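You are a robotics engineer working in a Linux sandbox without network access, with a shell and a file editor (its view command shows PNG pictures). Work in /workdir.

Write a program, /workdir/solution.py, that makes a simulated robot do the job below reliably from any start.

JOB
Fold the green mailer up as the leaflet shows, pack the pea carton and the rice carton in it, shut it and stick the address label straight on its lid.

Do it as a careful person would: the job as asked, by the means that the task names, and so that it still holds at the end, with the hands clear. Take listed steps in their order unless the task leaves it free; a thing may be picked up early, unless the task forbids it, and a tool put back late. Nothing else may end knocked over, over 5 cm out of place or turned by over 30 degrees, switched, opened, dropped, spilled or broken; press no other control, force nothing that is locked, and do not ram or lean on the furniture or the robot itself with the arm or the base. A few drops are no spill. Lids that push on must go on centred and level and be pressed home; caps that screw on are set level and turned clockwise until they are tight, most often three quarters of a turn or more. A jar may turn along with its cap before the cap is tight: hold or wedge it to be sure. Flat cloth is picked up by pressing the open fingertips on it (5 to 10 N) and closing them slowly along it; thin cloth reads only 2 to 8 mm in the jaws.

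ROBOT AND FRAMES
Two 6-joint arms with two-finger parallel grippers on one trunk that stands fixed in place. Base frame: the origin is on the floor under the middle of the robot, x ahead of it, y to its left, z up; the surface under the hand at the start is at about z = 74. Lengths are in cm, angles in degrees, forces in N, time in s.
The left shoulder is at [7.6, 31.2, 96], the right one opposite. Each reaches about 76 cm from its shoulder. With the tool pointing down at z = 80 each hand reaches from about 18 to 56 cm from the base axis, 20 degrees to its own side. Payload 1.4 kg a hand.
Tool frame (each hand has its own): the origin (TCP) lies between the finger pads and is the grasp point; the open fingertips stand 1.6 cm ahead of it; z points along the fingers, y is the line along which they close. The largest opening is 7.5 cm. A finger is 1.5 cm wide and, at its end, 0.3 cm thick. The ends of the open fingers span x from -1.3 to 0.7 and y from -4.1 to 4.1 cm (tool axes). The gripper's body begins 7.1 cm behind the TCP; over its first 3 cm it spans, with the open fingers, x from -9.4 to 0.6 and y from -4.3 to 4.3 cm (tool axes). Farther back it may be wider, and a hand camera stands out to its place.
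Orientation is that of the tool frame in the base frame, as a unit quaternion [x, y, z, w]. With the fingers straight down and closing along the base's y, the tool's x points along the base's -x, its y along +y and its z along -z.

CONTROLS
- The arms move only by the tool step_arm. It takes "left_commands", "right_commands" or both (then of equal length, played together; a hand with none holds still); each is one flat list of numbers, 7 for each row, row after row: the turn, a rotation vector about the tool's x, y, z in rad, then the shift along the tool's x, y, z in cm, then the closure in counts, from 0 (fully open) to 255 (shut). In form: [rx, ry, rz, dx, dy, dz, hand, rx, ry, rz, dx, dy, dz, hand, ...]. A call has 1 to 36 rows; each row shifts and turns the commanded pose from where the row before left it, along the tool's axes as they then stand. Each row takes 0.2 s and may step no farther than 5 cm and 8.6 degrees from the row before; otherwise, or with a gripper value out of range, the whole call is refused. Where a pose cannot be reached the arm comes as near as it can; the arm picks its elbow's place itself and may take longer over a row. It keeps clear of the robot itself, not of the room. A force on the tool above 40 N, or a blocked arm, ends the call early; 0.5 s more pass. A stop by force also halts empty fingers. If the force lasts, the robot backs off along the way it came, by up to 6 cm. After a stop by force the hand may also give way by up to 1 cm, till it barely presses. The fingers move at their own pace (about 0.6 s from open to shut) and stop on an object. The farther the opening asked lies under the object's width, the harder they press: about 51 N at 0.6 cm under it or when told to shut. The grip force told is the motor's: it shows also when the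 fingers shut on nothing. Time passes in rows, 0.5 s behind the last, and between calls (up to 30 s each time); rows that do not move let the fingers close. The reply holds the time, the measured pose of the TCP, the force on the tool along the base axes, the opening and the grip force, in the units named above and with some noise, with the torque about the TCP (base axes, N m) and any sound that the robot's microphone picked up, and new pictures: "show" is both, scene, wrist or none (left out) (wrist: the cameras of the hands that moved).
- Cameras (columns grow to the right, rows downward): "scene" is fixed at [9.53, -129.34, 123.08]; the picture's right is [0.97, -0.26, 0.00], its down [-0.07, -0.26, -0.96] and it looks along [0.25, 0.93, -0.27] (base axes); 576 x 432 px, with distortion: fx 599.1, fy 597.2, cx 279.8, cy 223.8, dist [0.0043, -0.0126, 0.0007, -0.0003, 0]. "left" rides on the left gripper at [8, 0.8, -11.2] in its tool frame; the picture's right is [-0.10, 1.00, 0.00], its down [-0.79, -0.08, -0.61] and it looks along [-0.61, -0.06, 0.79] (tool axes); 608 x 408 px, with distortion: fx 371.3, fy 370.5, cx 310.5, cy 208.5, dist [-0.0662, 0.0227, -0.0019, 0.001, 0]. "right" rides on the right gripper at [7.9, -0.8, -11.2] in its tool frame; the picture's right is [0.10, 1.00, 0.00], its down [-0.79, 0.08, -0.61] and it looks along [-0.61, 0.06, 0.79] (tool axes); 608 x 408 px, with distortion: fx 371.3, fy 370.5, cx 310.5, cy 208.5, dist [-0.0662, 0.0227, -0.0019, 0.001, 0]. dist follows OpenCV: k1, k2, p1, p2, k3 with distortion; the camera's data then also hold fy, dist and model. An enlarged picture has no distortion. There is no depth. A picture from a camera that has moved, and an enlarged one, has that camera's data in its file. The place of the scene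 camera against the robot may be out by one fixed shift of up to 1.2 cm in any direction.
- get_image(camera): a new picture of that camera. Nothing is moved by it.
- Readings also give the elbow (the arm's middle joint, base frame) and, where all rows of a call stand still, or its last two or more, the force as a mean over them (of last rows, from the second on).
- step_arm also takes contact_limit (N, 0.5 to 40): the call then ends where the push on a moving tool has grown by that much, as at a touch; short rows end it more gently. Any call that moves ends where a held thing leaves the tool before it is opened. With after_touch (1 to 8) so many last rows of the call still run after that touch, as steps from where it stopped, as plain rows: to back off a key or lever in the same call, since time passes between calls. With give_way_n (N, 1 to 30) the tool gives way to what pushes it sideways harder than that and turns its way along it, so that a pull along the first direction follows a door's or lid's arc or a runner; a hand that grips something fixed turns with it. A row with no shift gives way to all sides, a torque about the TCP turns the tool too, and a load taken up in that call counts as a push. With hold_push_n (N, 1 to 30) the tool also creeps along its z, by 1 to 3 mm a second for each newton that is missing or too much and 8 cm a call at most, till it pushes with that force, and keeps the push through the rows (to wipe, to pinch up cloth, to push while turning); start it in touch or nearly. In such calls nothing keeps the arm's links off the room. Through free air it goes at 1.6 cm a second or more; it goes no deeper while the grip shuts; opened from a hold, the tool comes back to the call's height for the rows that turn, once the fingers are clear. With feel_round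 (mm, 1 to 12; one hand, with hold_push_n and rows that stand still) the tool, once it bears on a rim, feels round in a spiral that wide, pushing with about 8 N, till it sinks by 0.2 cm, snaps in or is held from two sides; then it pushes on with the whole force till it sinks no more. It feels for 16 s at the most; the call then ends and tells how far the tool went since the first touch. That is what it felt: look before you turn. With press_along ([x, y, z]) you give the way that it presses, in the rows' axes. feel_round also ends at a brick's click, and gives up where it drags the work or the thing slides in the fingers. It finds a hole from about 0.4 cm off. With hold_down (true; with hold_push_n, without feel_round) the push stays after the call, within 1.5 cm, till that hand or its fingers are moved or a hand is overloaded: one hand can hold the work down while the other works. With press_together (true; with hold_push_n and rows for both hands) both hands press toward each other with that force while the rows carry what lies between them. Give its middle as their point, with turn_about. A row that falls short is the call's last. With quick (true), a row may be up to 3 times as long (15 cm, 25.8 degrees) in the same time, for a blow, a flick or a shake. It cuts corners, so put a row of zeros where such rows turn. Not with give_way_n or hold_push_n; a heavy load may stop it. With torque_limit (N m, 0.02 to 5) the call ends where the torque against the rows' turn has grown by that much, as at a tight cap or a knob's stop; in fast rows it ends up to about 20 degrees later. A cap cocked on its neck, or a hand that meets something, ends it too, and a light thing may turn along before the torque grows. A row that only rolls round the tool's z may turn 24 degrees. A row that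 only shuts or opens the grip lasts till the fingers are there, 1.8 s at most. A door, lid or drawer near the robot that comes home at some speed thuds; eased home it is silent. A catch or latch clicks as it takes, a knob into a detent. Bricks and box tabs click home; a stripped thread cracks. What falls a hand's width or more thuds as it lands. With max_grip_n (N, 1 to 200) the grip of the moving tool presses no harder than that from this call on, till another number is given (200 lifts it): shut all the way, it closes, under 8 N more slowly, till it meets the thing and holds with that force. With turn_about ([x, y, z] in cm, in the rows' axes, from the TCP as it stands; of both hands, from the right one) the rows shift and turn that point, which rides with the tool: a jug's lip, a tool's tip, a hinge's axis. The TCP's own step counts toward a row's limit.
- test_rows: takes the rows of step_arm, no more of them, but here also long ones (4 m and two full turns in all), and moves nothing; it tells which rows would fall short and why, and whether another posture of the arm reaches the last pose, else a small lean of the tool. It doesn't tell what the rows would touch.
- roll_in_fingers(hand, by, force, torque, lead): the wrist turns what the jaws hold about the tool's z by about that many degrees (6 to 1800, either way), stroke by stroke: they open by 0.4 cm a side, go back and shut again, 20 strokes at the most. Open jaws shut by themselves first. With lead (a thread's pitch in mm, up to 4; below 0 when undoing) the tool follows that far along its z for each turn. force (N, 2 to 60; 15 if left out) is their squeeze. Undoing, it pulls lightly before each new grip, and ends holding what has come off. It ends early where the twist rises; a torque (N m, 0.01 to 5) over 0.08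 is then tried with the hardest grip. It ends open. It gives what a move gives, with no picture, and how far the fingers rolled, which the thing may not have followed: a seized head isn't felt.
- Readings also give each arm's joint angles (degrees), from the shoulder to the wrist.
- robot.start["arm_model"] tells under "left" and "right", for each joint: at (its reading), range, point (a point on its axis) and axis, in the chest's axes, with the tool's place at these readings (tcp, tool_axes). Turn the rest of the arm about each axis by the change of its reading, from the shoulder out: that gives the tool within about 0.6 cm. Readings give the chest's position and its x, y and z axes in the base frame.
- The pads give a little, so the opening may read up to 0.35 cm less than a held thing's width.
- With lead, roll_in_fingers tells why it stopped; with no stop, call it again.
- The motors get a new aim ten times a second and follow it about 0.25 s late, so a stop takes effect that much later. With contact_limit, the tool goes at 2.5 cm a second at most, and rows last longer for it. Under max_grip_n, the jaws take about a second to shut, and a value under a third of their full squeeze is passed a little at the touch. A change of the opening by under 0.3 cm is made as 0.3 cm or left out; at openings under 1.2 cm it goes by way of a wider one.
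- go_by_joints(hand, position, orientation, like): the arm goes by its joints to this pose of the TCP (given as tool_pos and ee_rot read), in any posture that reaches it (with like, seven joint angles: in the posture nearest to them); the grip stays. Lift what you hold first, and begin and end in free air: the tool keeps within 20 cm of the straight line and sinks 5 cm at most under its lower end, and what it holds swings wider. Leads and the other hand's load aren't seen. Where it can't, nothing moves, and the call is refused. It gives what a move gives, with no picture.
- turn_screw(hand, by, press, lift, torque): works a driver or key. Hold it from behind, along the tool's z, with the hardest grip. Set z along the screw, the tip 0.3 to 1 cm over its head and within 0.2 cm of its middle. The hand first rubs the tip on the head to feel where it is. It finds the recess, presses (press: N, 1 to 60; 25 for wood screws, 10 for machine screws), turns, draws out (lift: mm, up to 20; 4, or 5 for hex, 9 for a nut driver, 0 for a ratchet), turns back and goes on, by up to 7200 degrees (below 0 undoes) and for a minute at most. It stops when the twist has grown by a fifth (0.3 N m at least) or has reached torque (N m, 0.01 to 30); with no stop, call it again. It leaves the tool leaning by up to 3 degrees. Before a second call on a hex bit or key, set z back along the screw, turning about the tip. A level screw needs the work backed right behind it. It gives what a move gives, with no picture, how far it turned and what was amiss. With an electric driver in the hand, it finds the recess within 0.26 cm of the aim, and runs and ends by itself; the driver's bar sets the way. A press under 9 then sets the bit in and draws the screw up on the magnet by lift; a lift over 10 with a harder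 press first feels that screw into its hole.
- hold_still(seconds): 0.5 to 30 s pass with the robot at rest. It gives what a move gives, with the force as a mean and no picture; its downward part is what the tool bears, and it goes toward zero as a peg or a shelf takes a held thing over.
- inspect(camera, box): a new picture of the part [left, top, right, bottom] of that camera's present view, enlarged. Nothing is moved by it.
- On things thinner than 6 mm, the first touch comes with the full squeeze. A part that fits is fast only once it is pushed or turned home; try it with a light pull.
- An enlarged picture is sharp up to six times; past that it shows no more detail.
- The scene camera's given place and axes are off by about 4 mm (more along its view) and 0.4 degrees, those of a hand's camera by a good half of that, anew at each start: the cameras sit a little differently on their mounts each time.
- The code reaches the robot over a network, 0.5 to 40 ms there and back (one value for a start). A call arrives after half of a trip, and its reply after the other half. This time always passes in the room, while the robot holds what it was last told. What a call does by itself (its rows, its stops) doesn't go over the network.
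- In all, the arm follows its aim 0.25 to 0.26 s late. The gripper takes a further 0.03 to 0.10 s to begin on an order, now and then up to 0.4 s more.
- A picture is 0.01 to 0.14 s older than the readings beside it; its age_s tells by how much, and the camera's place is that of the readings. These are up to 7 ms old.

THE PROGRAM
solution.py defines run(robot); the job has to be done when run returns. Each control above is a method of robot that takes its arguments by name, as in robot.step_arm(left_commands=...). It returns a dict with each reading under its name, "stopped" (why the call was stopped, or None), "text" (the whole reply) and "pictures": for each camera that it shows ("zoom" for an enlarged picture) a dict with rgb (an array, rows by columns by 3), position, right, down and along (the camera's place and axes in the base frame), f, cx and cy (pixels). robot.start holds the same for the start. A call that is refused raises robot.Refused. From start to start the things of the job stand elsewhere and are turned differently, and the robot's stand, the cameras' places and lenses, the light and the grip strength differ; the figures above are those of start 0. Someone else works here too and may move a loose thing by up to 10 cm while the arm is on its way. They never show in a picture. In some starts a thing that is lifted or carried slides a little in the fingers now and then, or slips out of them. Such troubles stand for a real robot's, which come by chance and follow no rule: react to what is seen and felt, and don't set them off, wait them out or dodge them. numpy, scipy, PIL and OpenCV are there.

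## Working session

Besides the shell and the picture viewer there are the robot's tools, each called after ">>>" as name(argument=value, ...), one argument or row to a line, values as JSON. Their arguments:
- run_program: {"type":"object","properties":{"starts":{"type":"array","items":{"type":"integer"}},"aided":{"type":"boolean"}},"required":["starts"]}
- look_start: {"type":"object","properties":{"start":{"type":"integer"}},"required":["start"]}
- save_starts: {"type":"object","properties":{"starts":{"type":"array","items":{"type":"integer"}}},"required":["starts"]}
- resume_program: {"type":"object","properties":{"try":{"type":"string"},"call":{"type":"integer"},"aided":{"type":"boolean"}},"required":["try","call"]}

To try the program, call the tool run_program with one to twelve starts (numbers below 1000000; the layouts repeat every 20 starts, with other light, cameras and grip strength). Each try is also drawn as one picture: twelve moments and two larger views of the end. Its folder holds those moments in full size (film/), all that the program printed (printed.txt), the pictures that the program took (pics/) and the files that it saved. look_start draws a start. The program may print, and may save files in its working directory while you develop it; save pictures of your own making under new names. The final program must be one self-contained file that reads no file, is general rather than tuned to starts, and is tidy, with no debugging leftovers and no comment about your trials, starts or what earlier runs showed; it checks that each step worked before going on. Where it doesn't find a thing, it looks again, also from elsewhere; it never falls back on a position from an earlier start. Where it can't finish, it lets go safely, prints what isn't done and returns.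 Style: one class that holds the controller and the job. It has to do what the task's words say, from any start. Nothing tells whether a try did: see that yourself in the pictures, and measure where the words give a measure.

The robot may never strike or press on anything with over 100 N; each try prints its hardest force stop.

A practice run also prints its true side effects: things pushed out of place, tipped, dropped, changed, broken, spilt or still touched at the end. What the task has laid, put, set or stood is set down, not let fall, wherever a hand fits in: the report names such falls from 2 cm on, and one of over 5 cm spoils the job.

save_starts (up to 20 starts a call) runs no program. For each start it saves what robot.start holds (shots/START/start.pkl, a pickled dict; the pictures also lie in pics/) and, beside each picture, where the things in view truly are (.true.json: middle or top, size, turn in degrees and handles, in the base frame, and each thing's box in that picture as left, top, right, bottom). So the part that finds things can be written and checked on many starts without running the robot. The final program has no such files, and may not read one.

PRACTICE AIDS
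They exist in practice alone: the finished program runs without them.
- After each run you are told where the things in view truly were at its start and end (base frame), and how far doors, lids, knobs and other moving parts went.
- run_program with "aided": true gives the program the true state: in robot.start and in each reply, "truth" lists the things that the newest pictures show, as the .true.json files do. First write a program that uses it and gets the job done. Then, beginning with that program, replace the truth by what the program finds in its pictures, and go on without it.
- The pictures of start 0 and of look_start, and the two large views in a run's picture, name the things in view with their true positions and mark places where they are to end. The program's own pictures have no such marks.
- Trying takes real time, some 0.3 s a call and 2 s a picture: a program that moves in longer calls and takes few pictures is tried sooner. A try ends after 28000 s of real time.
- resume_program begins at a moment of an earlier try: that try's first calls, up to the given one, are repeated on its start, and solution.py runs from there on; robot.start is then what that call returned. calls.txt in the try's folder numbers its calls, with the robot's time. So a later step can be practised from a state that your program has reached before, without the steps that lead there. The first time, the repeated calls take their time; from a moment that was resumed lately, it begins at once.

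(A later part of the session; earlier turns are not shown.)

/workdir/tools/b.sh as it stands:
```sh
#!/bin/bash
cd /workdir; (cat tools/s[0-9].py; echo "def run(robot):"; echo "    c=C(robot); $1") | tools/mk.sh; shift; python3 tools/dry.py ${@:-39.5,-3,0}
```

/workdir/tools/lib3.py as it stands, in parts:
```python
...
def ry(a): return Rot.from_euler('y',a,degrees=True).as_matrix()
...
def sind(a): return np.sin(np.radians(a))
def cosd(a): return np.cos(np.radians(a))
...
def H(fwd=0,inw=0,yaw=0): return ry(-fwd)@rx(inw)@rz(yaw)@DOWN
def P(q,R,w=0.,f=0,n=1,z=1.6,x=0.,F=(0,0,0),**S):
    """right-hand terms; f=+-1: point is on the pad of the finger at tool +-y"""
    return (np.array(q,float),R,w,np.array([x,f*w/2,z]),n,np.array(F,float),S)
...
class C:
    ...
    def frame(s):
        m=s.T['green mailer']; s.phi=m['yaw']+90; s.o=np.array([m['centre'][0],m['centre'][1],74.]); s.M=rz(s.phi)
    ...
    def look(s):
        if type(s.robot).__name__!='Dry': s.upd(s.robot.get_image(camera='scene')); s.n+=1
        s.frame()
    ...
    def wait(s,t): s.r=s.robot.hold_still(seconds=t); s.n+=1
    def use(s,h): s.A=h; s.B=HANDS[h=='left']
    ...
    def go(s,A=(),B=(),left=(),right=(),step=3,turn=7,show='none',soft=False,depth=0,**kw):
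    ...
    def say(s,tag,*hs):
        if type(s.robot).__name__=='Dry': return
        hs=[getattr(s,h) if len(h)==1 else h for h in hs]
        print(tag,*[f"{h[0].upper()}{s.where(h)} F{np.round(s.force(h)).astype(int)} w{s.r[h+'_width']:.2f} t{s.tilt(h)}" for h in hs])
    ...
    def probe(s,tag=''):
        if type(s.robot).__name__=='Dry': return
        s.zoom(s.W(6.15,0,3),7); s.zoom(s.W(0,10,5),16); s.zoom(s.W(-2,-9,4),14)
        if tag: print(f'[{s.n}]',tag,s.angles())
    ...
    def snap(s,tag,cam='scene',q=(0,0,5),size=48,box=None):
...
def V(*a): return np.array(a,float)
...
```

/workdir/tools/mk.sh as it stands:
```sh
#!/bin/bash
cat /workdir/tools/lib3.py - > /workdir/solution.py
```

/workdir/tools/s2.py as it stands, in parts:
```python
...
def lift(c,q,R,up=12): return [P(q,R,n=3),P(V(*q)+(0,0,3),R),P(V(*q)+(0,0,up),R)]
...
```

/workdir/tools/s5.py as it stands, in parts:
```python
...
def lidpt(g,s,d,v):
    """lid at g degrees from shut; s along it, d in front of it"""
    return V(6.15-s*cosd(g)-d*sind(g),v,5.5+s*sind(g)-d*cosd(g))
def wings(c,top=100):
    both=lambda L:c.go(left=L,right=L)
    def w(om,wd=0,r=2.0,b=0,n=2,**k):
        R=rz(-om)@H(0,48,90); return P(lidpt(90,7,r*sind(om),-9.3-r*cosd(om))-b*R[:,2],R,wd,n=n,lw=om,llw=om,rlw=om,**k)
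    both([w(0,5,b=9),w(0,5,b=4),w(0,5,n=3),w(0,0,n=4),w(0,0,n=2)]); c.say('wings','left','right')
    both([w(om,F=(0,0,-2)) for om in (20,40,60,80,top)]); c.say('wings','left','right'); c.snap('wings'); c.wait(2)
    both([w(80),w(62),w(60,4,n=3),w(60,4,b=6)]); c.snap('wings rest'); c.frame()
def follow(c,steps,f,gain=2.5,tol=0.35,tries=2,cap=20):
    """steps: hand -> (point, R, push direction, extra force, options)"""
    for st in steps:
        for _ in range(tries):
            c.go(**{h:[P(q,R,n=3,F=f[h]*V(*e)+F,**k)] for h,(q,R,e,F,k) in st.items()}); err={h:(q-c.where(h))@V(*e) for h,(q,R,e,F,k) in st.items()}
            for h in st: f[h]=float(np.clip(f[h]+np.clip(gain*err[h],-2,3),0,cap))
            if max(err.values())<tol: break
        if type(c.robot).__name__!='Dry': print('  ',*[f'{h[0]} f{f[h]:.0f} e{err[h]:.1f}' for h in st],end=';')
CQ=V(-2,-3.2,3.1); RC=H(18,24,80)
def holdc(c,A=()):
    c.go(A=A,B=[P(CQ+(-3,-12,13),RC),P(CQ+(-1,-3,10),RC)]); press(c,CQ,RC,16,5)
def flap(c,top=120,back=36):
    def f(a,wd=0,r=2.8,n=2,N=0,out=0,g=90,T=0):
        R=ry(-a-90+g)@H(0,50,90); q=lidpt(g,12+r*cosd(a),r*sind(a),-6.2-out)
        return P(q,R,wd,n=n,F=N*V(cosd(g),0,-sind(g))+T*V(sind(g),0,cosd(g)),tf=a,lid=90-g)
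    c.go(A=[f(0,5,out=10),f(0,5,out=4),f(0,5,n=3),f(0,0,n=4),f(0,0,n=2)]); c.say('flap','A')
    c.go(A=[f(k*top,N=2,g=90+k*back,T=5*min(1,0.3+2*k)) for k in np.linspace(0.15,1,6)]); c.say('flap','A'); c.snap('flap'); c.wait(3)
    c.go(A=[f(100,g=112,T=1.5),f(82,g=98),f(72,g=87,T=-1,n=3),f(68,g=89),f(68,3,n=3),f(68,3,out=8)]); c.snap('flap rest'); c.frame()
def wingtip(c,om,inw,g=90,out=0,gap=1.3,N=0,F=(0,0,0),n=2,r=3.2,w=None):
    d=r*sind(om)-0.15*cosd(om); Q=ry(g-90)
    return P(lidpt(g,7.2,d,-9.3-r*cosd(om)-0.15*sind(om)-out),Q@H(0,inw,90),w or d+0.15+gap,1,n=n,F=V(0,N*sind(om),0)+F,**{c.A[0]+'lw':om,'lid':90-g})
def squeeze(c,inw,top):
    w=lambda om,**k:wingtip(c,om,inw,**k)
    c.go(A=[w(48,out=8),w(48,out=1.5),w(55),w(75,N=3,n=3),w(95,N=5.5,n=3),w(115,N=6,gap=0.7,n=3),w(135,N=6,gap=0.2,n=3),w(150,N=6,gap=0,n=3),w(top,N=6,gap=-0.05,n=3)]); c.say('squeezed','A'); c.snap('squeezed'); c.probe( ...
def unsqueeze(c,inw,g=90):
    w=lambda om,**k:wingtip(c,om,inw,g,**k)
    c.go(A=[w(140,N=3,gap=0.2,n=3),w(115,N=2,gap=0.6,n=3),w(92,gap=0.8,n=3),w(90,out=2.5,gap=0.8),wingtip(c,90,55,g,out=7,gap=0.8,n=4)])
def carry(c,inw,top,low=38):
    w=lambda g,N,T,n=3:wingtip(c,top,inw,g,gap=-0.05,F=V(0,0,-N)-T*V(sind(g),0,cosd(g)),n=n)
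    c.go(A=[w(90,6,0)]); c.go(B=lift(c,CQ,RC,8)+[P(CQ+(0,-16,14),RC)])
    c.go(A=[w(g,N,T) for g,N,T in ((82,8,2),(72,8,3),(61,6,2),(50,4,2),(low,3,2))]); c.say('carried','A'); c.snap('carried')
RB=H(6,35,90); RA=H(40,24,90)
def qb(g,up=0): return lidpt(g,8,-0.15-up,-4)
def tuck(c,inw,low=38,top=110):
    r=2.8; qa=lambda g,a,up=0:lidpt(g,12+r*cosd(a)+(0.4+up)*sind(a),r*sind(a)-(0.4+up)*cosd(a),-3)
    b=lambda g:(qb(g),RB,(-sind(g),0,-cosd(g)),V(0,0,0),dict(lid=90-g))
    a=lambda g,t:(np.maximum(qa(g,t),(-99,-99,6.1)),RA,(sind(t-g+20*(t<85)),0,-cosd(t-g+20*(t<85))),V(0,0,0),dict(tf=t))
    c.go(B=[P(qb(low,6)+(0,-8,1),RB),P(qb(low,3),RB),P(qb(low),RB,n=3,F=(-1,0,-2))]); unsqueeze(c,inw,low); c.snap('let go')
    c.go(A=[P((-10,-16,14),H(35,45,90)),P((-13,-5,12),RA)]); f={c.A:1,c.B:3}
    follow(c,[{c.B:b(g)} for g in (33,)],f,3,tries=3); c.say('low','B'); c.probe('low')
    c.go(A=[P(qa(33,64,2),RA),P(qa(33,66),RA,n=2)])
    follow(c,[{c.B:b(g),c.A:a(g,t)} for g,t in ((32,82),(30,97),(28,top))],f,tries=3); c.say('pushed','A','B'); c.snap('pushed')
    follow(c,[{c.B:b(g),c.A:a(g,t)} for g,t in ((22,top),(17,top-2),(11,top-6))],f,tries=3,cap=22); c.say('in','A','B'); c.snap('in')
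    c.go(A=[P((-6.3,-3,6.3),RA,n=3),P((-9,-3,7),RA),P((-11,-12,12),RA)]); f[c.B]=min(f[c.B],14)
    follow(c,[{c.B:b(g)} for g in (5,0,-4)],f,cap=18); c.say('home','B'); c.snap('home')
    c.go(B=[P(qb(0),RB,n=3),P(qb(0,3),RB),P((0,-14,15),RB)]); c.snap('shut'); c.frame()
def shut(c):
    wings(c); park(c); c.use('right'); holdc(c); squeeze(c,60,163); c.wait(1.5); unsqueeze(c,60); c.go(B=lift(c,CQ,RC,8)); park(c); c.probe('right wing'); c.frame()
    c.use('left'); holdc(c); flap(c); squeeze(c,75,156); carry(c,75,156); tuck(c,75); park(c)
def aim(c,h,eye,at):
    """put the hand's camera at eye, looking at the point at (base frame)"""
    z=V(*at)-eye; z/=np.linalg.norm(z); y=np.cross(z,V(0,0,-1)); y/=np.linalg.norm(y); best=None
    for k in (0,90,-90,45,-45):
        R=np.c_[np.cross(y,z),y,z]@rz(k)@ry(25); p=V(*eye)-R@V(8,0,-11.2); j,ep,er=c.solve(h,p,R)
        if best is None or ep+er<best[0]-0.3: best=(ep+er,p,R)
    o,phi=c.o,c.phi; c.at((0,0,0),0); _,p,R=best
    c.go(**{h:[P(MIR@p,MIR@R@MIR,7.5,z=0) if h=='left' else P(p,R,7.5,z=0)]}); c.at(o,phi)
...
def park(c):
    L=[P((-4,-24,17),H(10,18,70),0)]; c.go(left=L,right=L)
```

View /workdir/runs/058_start0/sheet0.png

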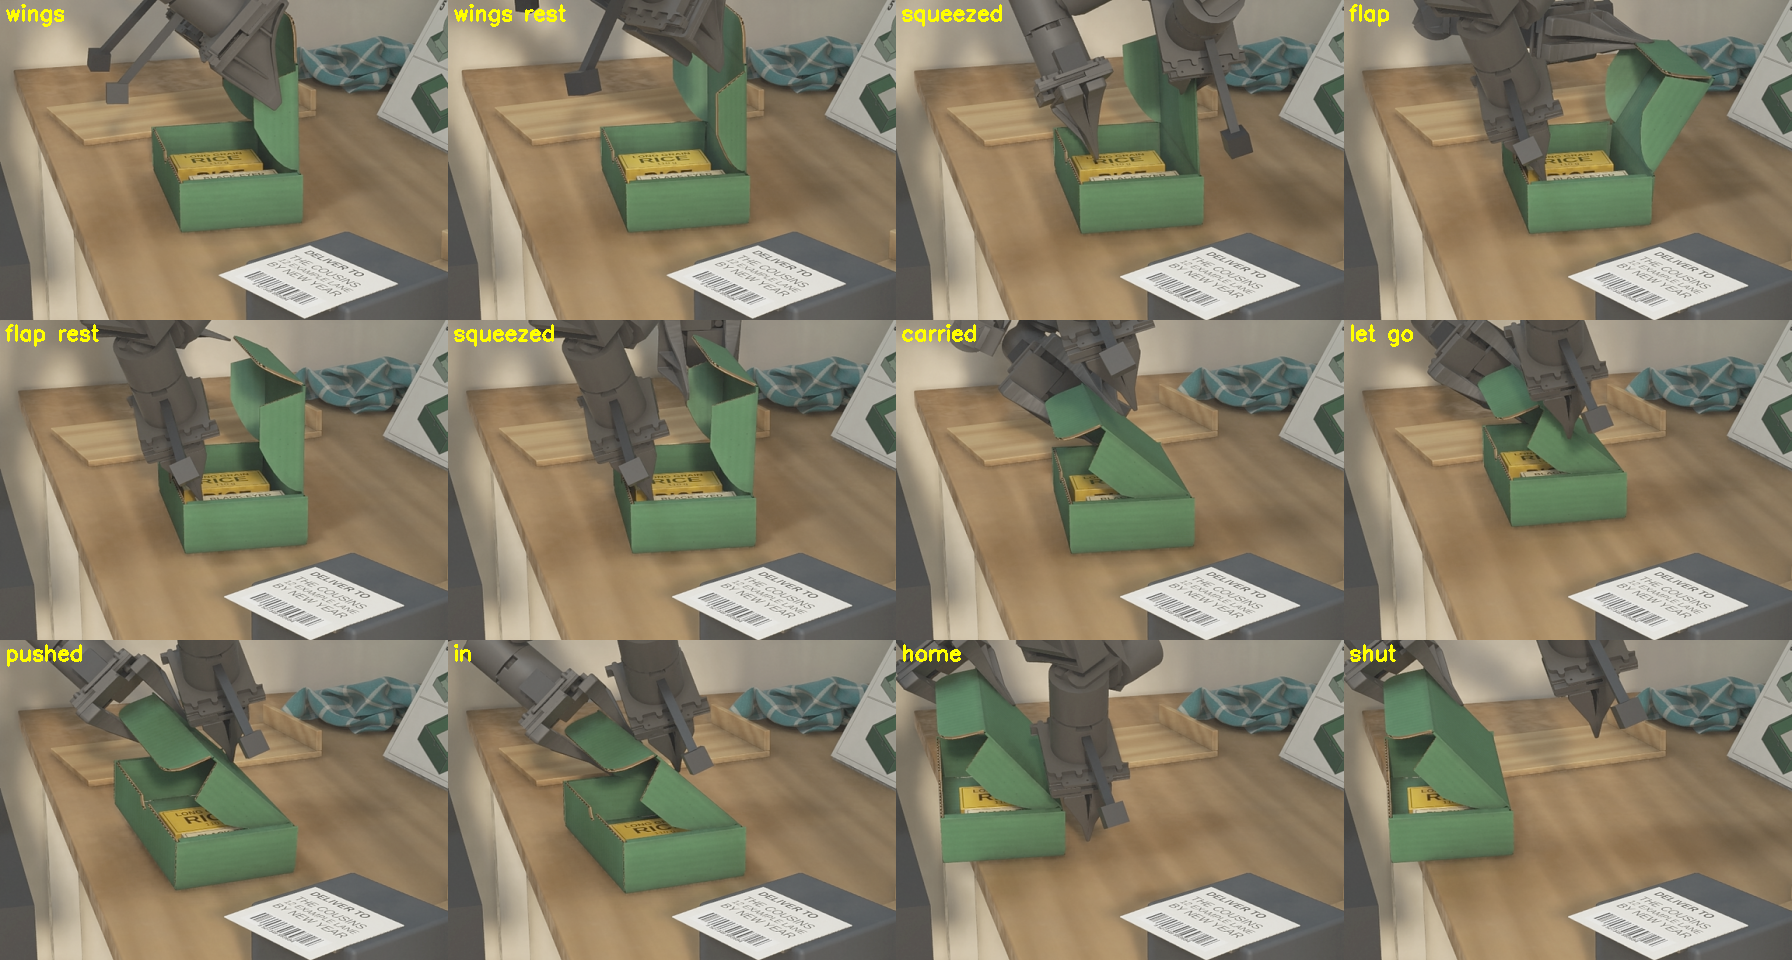

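```bash
cd /workdir; python3 - <<'E'
s=open('tools/s5.py').read()
i=s.index("def squeeze("); j=s.index('def carry(')
s=s[:i]+'''def squeeze(c,inw,top):
    for r in (2.6,2.0,3.0):
        w=lambda om,r=r,**k:wingtip(c,om,inw,r=r,**k)
        c.go(A=[w(48,out=8),w(48,out=1.7,gap=1.6),w(55,gap=1.6),w(75,N=3.5,n=3,gap=1.5),w(95,N=6.5,n=3),w(115,N=7,gap=0.8,n=3),w(135,r+0.3,N=7,gap=0.3,n=3),w(150,3.2,N=6,gap=0,n=3),w(top,3.2,N=6,gap=0,n=3)],max_grip_n=20); c.say('squeezed','A'); c.snap('squeezed'); c.probe('squeezed')
        if 0.7<c.r[c.A+'_width']<2.4: return True
        c.go(A=[w(115,gap=3.5,n=3),w(90,out=3,gap=3.5),w(48,out=8)]); c.look()
def unsqueeze(c,inw,g=90):
    w=lambda om,**k:wingtip(c,om,inw,g,**k)
    c.go(A=[w(140,N=3,gap=0.3,n=3),w(115,N=2,gap=0.7,n=3),w(92,gap=0.9,n=3),w(90,out=2.5,gap=0.9),wingtip(c,90,55,g,out=7,gap=0.9,n=4)],max_grip_n=200)
'''+s[j:]
s=s.replace("squeeze(c,60,163)","squeeze(c,60,160)").replace("gap=-0.05,F=V","gap=0,F=V").replace("squeeze(c,75,156); carry(c,75,156)","squeeze(c,75,153); carry(c,75,153,35)").replace("def tuck(c,inw,low=38","def tuck(c,inw,low=35").replace("f(72,g=87,T=-1,n=3),f(68,g=89)","f(70,g=84,T=-2,n=3),f(66,g=88)").replace("f(68,3,n=3),f(68,3,out=8)","f(66,3,n=3),f(66,3,out=8)")
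open('tools/s5.py','w').write(s)
E
tools/b.sh "$(cat /tmp/body.txt)" 41.2,-2.4,-2
```

```text
== 41.2,-2.4,-2
  call 3/15: arms 2.6 m5-m5 r14
-- wings -- wings rest   call 9/30: R:tf -0.0 finger r27
-- squeezed   call 10/15: R:tf 0.2 finger r2
-- flap -- flap rest   call 19/34: left speed -17.8 j4 r10
-- squeezed -- carried -- let go   call 25/9: left speed -16.0 j4 r2
-- pushed -- in -- home -- shut label grip 60 24 -90
-- under -- pinch -- peel -- off -- off {'name': 'address label', 'centre': [37, -44, 82.4], 'yaw': -67}
-- over -- z13 -- z10 -- z7    short right 0.1cm 4deg
-- free -- label [ -2.7 -41.7   8.4] {'name': 'address label', 'centre': [37, -44, 82.4], 'yaw': -67}
[10.1 17.8]
t 135
```

>>> resume_program(
  try="056_start0",
  call=237,
  aided=true,
)

```text
start 0: the program crashed; ended at 572 s after 75 calls; force stops 0; side effects: parcel lid is still touched; picture: runs/059_start0/film.png
truly, at the start (base frame, cm): green mailer middle [42.0, -0.3, 74.1], turned -75.0 degrees; pea carton middle [38.1, 30.7, 76.3], turned -78.0 degrees; green mailer inside top [42.4, -0.2, 74.3], turned -75.0 degrees; rice carton middle [49.0, 32.3, 76.3], turned -85.0 degrees; address label middle [36.8, -44.4, 82.4], turned -67.0 degrees; green mailer right front ear middle [36.9, -14.8, 74.1], turned to -0.0 degrees (shut 90.0, open 0.0); green mailer front wall middle [33.5, -2.6, 74.1], turned to 0.0 degrees (shut 90.0, open 0.0); green mailer right outer wall middle [45.4, -12.8, 74.1], turned to 0.0 degrees (shut 90.0, open 0.0); green mailer right wall top middle [46.2, -15.7, 74.1], turned to 0.0 degrees (shut 90.0, open 0.0); green mailer right inner wall middle [46.9, -18.5, 74.1], turned to 0.0 degrees (shut 90.0, open 0.0); green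 mailer left front ear middle [30.3, 9.7, 74.1], turned to -0.0 degrees (shut 90.0, open 0.0); green mailer right back ear middle [53.7, -10.3, 74.1], turned to 0.0 degrees (shut 90.0, open 0.0); green mailer back wall middle [50.5, 2.0, 74.1], turned to -0.0 degrees (shut 90.0, open 0.0); green mailer left outer wall middle [38.6, 12.3, 74.1], turned to 0.0 degrees (shut 90.0, open 0.0); parcel goods board middle [43.6, 31.5, 75.9], turned -81.0 degrees; green mailer left wall top middle [37.8, 15.2, 74.1], turned to 0.0 degrees (shut 90.0, open 0.0)
truly, at the end (base frame, cm): green mailer middle [37.9, -2.8, 74.1], turned -92.0 degrees; pea carton middle [38.9, -6.6, 75.7], turned -2.0 degrees; green mailer inside top [38.3, -2.9, 74.3], turned -92.0 degrees; rice carton middle [38.3, 1.2, 75.7], turned -1.0 degrees; address label middle [36.8, -44.4, 82.4], turned -67.0 degrees; green mailer lid middle [39.8, -2.9, 83.9], turned to 41.2 degrees (shut 90.0, open 0.0); green mailer left wall top middle [38.3, 7.2, 79.5], turned to 82.5 degrees (shut 90.0, open 0.0); green mailer left lid wing middle [38.7, 6.4, 82.7], turned to 89.3 degrees (shut 90.0, open 0.0); green mailer left inner wall middle [38.3, 6.8, 76.9], turned to 96.7 degrees (shut 90.0, open 0.0); green mailer left outer wall middle [38.3, 7.5, 76.8], turned to 89.5 degrees (shut 90.0, open 0.0); green mailer front wall middle [31.8, -2.6, 76.8], turned to 90.5 degrees (shut 90.0, open 0.0); green mailer right lid wing middle [37.9, -12.0, 82.7], turned to 91.3 degrees (shut 90.0, open 0.0); green mailer back wall middle [44.0, -3.1, 76.8], turned to 91.5 degrees (shut 90.0, open 0.0); green mailer tuck flap middle [33.6, -2.7, 87.5], turned to 65.6 degrees (shut 90.0, open 0.0); green mailer right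 wall top middle [37.5, -12.9, 79.5], turned to 83.9 degrees (shut 90.0, open 0.0); green mailer right inner wall middle [37.5, -12.5, 76.9], turned to 95.2 degrees (shut 90.0, open 0.0)
truly, parts that move: green mailer right front ear turns from 90 (shut) to 0 (open) degrees: -0 at the start, -0 to -0 on the way, -0 at the end; green mailer front wall turns from 90 (shut) to 0 (open) degrees: 0 at the start, 0 to 90.6 on the way, 90.5 at the end; green mailer right outer wall turns from 90 (shut) to 0 (open) degrees: 0 at the start, 0 to 89.5 on the way, 89.5 at the end; green mailer right wall top turns from 90 (shut) to 0 (open) degrees: 0 at the start, 0 to 83.9 on the way, 83.9 at the end; green mailer right inner wall turns from 90 (shut) to 0 (open) degrees: 0 at the start, 0 to 95.3 on the way, 95.2 at the end; green mailer left front ear turns from 90 (shut) to 0 (open) degrees: -0 at the start, -0 to 89.5 on the way, 89.5 at the end; green mailer right back ear turns from 90 (shut) to 0 (open) degrees: 0 at the start, 0 to 89.5 on the way, 89.5 at the end; green mailer back wall turns from 90 (shut) to 0 (open) degrees: -0 at the start, -0 to 91.5 on the way, 91.5 at the end
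iw=95 rlw=92 row=90 rwt=84 tf=62
carried L[-1.2 -6.6  6.7] F[ 2 -1  6] w1.77 t[46 75]
[51] carried bw=92 fw=90 lbe=90 lfe=90 liw=97 llw=151 low=90 lwt=82 l=44 rbe=90 riw=95 rlw=91 row=90 rwt=84 tf=62 | 38.5 -2.4 6.0 
[54] let go bw=92 fw=90 lbe=90 lfe=90 liw=97 llw=89 low=90 lwt=82 l=41 rbe=90 riw=95 rlw=91 row=90 rwt=84 tf=62 | 38.2 -2.6 5.0 
   r f2 e-0.4;low R[-0.5 -4.   9.5] F[4 2 1] w0.00 t[ 6 35]
[59] low bw=92 fw=90 lbe=90 lfe=90 liw=97 llw=89 low=90 lwt=82 l=43 rbe=90 riw=95 rlw=91 row=90 rwt=84 tf=62
   r f3 e0.3 l f1 e0.0;   r f6 e0.3 l f2 e0.0;   r f7 e0.1 l f3 e0.2;pushed L[-5.6 -3.9  6.9] F[-6 -3  0] w0.00 t[40 23] R[-0.2 -4.   9.2] F[5 0 7] w0.00 t[ 8 35]
[68] pushed bw=91 fw=90 lbe=90 lfe=90 liw=97 llw=89 low=90 lwt=82 l=38 rbe=90 riw=95 rlw=91 row=90 rwt=84 tf=100 | 38.0 -2.8 -2.0 
   r f10 e0.3 l f3 e-0.0;   r f11 e0.3 l f3 e0.1;STOP stopped in row 3 (right hand): the arm was blocked; the commanded pose {'left': array([1.4, 3.3]), 'right': array([ 8.8, 17. ])}
   at stop L[-6.1 -3.9  4.7] F[0 0 0] w0.00 t[40 23] R[ 1.5 -3.2  7.9] F[0 1 0] w0.00 t[14 36]
[75] stop bw=92 fw=90 lbe=90 lfe=90 liw=97 llw=89 low=90 lwt=82 l=41 rbe=90 riw=95 rlw=91 row=90 rwt=84 tf=66 | 37.9 -2.8 -2.0 
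Traceback (most recent call last):
  File "solution.py", line 460, in run
    shut(c); label(c); print(c.most)
    ~~~~^^^
  File "solution.py", line 430, in shut
    c.use('left'); holdc(c); flap(c); squeeze(c,75,153); carry(c,75,153,35); tuck(c,75); park(c)
                                                                             ~~~~^^^^^^
  File "solution.py", line 424, in tuck
    follow(c,[{c.B:b(g),c.A:a(g,t)} for g,t in ((22,top),(17,top-2),(11,top-6))],f,tries=3,cap=22); c.say('in','A','B'); c.snap('in')
    ~~~~~~^^^^^^^^^^^^^^^^^^^^^^^^^^^^^^^^^^^^^^^^^^^^^^^^^^^^^^^^^^^^^^^^^^^^^^^^^^^^^^^^^^^^^^^^
  File "solution.py", line 383, in follow
    c.go(**{h:[P(q,R,n=3,F=f[h]*V(*e)+F,**k)] for h,(q,R,e,F,k) in st.items()}); err={h:(q-c.where(h))@V(*e) for h,(q,R,e,F,k) in st.items()}
    ~~~~^^^^^^^^^^^^^^^^^^^^^^^^^^^^^^^^^^^^^^^^^^^^^^^^^^^^^^^^^^^^^^^^^^^^^^^
  File "solution.py", line 132, in go
    if not soft: s.snap('stop'); raise SystemError('stopped')
                                 ^^^^^^^^^^^^^^^^^^^^^^^^^^^^
SystemError: stopped
```

```bash
cd /workdir; head -22 runs/059_start0/printed.txt | cut -c1-260
```

```text
wings L[  6.5 -11.6  12.3] F[-5 -1  0] w0.22 t[ 1 48] R[  5.9 -11.2  12.4] F[-6  0  1] w0.22 t[ 0 48]
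wings L[ 3.6 -9.  11.6] F[-3 -4  1] w0.20 t[45 -5] R[ 3.9 -9.5 11.9] F[-4 -5  1] w0.20 t[47 -9]
[7] wings lbe=90 lfe=90 liw=97 llw=100 low=90 lwt=82 riw=95 rlw=96 row=90 rwt=84 | 41.0 -1.8 -4.0 
[10] wings rest lbe=90 lfe=90 liw=97 llw=55 low=90 lwt=82 riw=95 rlw=52 row=90 rwt=84 | 40.9 -1.9 -4.0 
squeezed R[ 5.  -6.1 13.1] F[-3 -2  1] w1.34 t[ 0 61]
[16] squeezed bw=90 fw=91 lbe=90 lfe=90 liw=97 llw=55 low=90 lwt=82 riw=95 rlw=164 row=90 rwt=84 | 40.9 -1.9 -4.0 
[19] squeezed bw=90 fw=91 lbe=90 lfe=90 liw=97 llw=55 low=90 lwt=82 riw=95 rlw=164 row=90 rwt=84
[26] right wing bw=90 fw=91 lbe=90 lfe=90 liw=97 llw=55 low=90 lwt=82 riw=95 rlw=92 row=90 rwt=84
flap L[ 6.3 -6.2 20.4] F[3 0 2] w0.20 t[-3 50]
flap L[10.8 -6.3 15.2] F[-5 -1  7] w0.20 t[83 51]
[32] flap bw=85 fw=91 lbe=90 lfe=90 liw=97 llw=55 low=90 lwt=82 l=-27 rbe=90 riw=95 rlw=92 row=90 rwt=84 tf=116 | 40.9 -1.9 -4.0 
[35] flap rest bw=91 fw=90 lbe=90 lfe=90 liw=97 llw=55 low=90 lwt=82 rbe=90 riw=95 rlw=92 row=90 rwt=84 tf=116 | 40.9 -1.9 -4.0 
   !! ['left hand out of reach, approached as far as the arm can: row 11 (row 11: joint 6 at its end (1 is at the shoulder); sho']
squeezed L[  5.5 -18.8  12.9] F[-4  3  1] w3.33 t[ 0 73]
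[37] squeezed bw=91 fw=90 lbe=90 lfe=90 liw=97 llw=55 low=90 lwt=82 rbe=90 riw=95 rlw=92 row=90 rwt=84 tf=116 | 40.9 -1.9 -4.0 
[40] squeezed bw=91 fw=90 lbe=90 lfe=90 liw=97 llw=55 low=90 lwt=82 rbe=90 riw=95 rlw=92 row=90 rwt=84 tf=116
squeezed L[ 4.5 -6.1 12.6] F[ 0 -3  0] w1.77 t[-4 74]
[44] squeezed bw=91 fw=90 lbe=90 lfe=90 liw=97 llw=156 low=90 lwt=82 rbe=90 riw=95 rlw=92 row=90 rwt=84 tf=62 | 40.9 -1.9 -4.0 
[47] squeezed bw=91 fw=90 lbe=90 lfe=90 liw=97 llw=156 low=90 lwt=82 rbe=90 riw=95 rlw=92 row=90 rwt=84 tf=62
carried L[-1.2 -6.6  6.7] F[ 2 -1  6] w1.77 t[46 75]
[51] carried bw=92 fw=90 lbe=90 lfe=90 liw=97 llw=151 low=90 lwt=82 l=44 rbe=90 riw=95 rlw=91 row=90 rwt=84 tf=62 | 38.5 -2.4 6.0 
[54] let go bw=92 fw=90 lbe=90 lfe=90 liw=97 llw=89 low=90 lwt=82 l=41 rbe=90 riw=95 rlw=91 row=90 rwt=84 tf=62 | 38.2 -2.6 5.0 
```

View /workdir/runs/059_start0/sheet0.png

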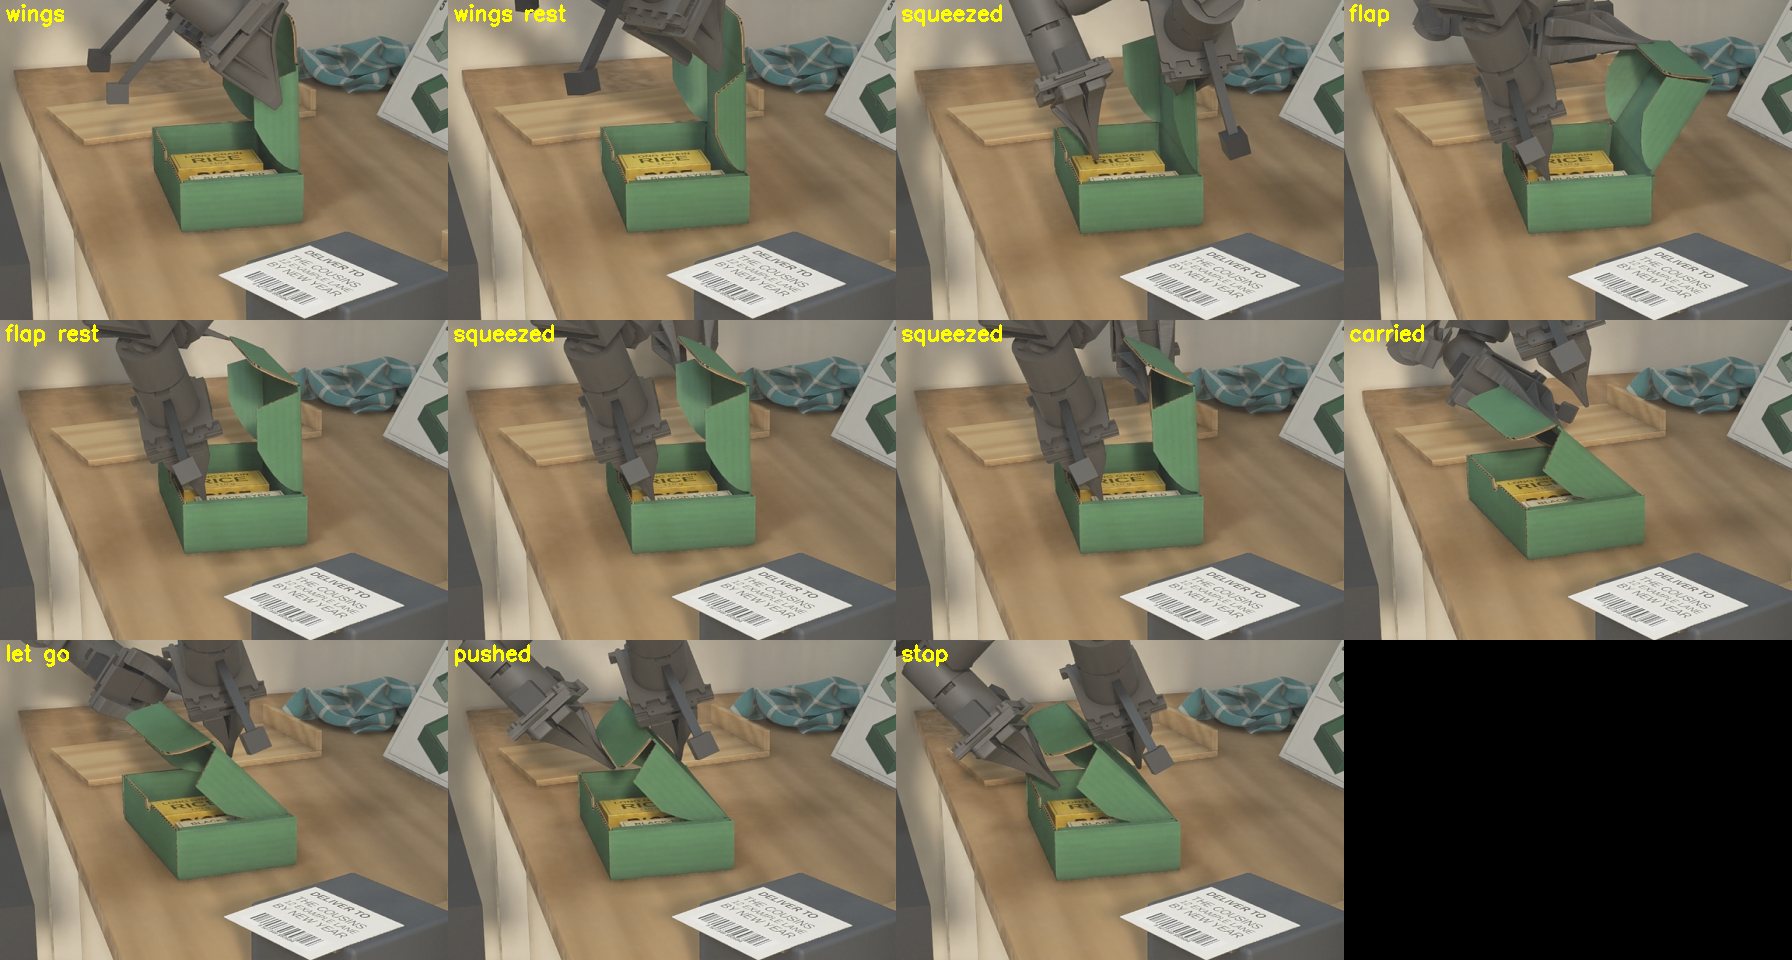

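```bash
cd /workdir; python3 - <<'E'
s=open('tools/s5.py').read()
i=s.index("def flap("); j=s.index('def wingtip(')
s=s[:i]+'''def flappt(a,wd=0,r=2.8,n=2,N=0,out=0,g=90,T=0,D=0):
    R=ry(-a-90+g)@H(0,50,90); q=lidpt(g,12+r*cosd(a),r*sind(a),-6.2-out)
    return P(q,R,wd,n=n,F=N*V(cosd(g),0,-sind(g))+T*V(sind(g),0,cosd(g))-(0,0,D),tf=a,lid=90-g)
def flap(c,top=120,back=36,low=33):
    f=flappt
    c.go(A=[f(0,5,out=10),f(0,5,out=4),f(0,5,n=3),f(0,0,n=4),f(0,0,n=2)]); c.say('flap','A')
    c.go(A=[f(k*top,N=2,g=90+k*back,T=5*min(1,0.3+2*k)) for k in np.linspace(0.15,1,6)]); c.say('flap','A'); c.snap('flap'); c.wait(3)
    c.go(A=[f(100,g=112,T=1.5),f(80,g=98,N=2),f(66,g=90,N=6)]); c.go(B=lift(c,CQ,RC,8)+[P(CQ+(0,-16,14),RC)])
    c.go(A=[f(a,g=g,N=N,T=-T,n=3) for a,g,N,T in ((62,80,8,1.5),(56,68,8,2),(49,56,7,2.5),(40,44,5,3),(28,low,3,3))]); c.say('carried','A'); c.snap('carried'); c.frame()
'''+s[j:]
i=s.index("def carry("); j=s.index('def aim(')
s=s[:i]+'''RB=H(6,35,90); RA=H(40,24,90)
def qb(g,up=0): return lidpt(g,8,-0.15-up,-2)
def tuck(c,low=33,top=114):
    r=2.8; qa=lambda g,a,up=0:lidpt(g,12+r*cosd(a)+(0.4+up)*sind(a),r*sind(a)-(0.4+up)*cosd(a),-1)
    b=lambda g:(qb(g),RB,(-sind(g),0,-cosd(g)),V(0,0,0),dict(lid=90-g))
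    a=lambda g,t:(np.maximum(qa(g,t),(-99,-99,6.1)),RA,(sind(t-g+20*(t<85)),0,-cosd(t-g+20*(t<85))),V(0,0,0),dict(tf=t))
    c.go(B=[P(qb(low,6)+(0,-8,1),RB),P(qb(low,3),RB),P(qb(low),RB,n=3,F=(-1.5,0,-2.5))]); c.go(A=[flappt(30,2.6,g=low,n=4),flappt(30,2.6,g=low,out=7)]); c.snap('let go'); c.frame()
    c.go(A=[P((-11,-12,14),H(45,42,90)),P((-13,-3,13),RA)]); f={c.A:1,c.B:3}
    follow(c,[{c.B:b(g)} for g in (33,)],f,3,tries=3); c.say('low','B'); c.probe('low')
    c.go(A=[P(qa(33,44,2),RA),P(qa(33,48),RA,n=2)])
    follow(c,[{c.B:b(g),c.A:a(g,t)} for g,t in ((33,65),(32,82),(30,98),(28,top))],f,tries=3,cap=14); c.say('pushed','A','B'); c.snap('pushed')
    follow(c,[{c.B:b(g),c.A:a(g,t)} for g,t in ((22,top),(17,top-2),(11,top-6))],f,tries=2,cap=15); c.say('in','A','B'); c.snap('in')
    c.go(A=[P((-6.3,-1,6.3),RA,n=3),P((-9,-1,7),RA),P((-11,-12,12),RA)]); f[c.B]=min(f[c.B],12)
    follow(c,[{c.B:b(g)} for g in (5,0,-4)],f,cap=15); c.say('home','B'); c.snap('home')
    c.go(B=[P(qb(0),RB,n=3),P(qb(0,3),RB),P((0,-14,15),RB)]); c.snap('shut'); c.frame()
def shut(c):
    wings(c)
    for h in ('right','left'):
        park(c); c.use(h); holdc(c); squeeze(c,60,160); c.wait(1.5); unsqueeze(c,60)
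        if h=='right': c.go(B=lift(c,CQ,RC,8))
    c.probe('wings'); c.frame(); flap(c); tuck(c); park(c)
'''+s[j:]
s=s.replace("wingtip(c,90,55,g,out=7,gap=0.9,n=4)","w(90,out=6,gap=0.9)")
open('tools/s5.py','w').write(s)
E
tools/b.sh "$(cat /tmp/body.txt)" 41.2,-2.4,-2;  tools/b.sh "c.shape(bw=90,fw=90,fe=90,be=90,row=90,rwt=90,riw=90,low=90,lwt=90,liw=90); park(c); shut(c)" 38.5,4,0 38.5,-12,0 43,4,0
```

```text
== 41.2,-2.4,-2
  call 3/15: arms 2.6 m5-m5 r14
-- wings -- wings rest   call 9/30: R:tf -0.0 finger r27
-- squeezed   call 10/13: R:tf 0.2 finger r2
  call 16/30: L:tf -0.0 finger r27
-- squeezed   call 17/13: L:tf 0.2 finger r2
-- flap    short left 0.2cm 13deg
-- carried    short left 0.6cm 19deg
  call 24/7: left joint 1.1 j4 r0; left speed -20.1 j5 r6
-- let go    short left 1.0cm 18deg
  call 25/11: left joint 1.2 j3 r2
-- pushed -- in -- home -- shut label grip 60 24 -90
-- under -- pinch -- peel -- off -- off {'name': 'address label', 'centre': [37, -44, 82.4], 'yaw': -67}
-- over -- z13 -- z10 -- z7    short right 0.1cm 4deg
-- free -- label [ -2.7 -41.7   8.4] {'name': 'address label', 'centre': [37, -44, 82.4], 'yaw': -67}
[10.1 17.8]
t 136
== 38.5,4,0
  call 3/15: arms 1.9 m5-m5 r14
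-- wings -- wings rest   call 9/30: R:tf -0.0 finger r27
-- squeezed   call 10/13: R:tf 0.2 finger r2
  call 16/30: L:tf -0.0 finger r27
-- squeezed   call 17/13: L:tf 0.2 finger r2
-- flap    short left 0.9cm 30deg
-- carried    short left 0.9cm 30deg
-- let go    short left 2.4cm 26deg
  call 25/11: left joint -2.3 j6 r2; left speed -26.7 j4 r2
-- pushed -- in -- home -- shut t 99
== 38.5,-12,0
  call 3/15: arms 2.3 m5-m5 r14
-- wings -- wings rest    short right 0.1cm 7deg
  call 9/30: R:tf -0.0 finger r27
-- squeezed    short right 0.0cm 3deg
  call 10/13: R:tf 0.2 finger r2
  call 16/30: L:tf -0.0 finger r27
-- squeezed   call 17/13: L:tf 0.2 finger r2
-- flap    short left 0.1cm 7deg
  call 22/15: left platform -0.3 wrist r14
-- carried    short left 0.3cm 16deg
  call 24/7: left joint 1.2 j4 r0; left platform 0.5 body r0
-- let go    short left 0.2cm 11deg
  call 25/11: left platform 1.1 body r0
-- pushed -- in -- home -- shut t 99
== 43,4,0
  call 3/15: arms 2.5 m5-m5 r14
-- wings -- wings rest   call 9/30: R:tf -0.0 finger r27
-- squeezed   call 10/13: R:tf 0.2 finger r2
  call 16/30: L:tf -0.0 finger r27
-- squeezed   call 17/13: L:tf 0.2 finger r2
-- flap    short left 0.5cm 14deg
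-- carried    short left 0.5cm 18deg
  call 24/7: left joint 1.2 j4 r0; left speed -18.0 j5 r4
-- let go    short left 0.7cm 17deg
  call 25/11: left speed -17.1 j4 r2
-- pushed -- in -- home -- shut t 99
```

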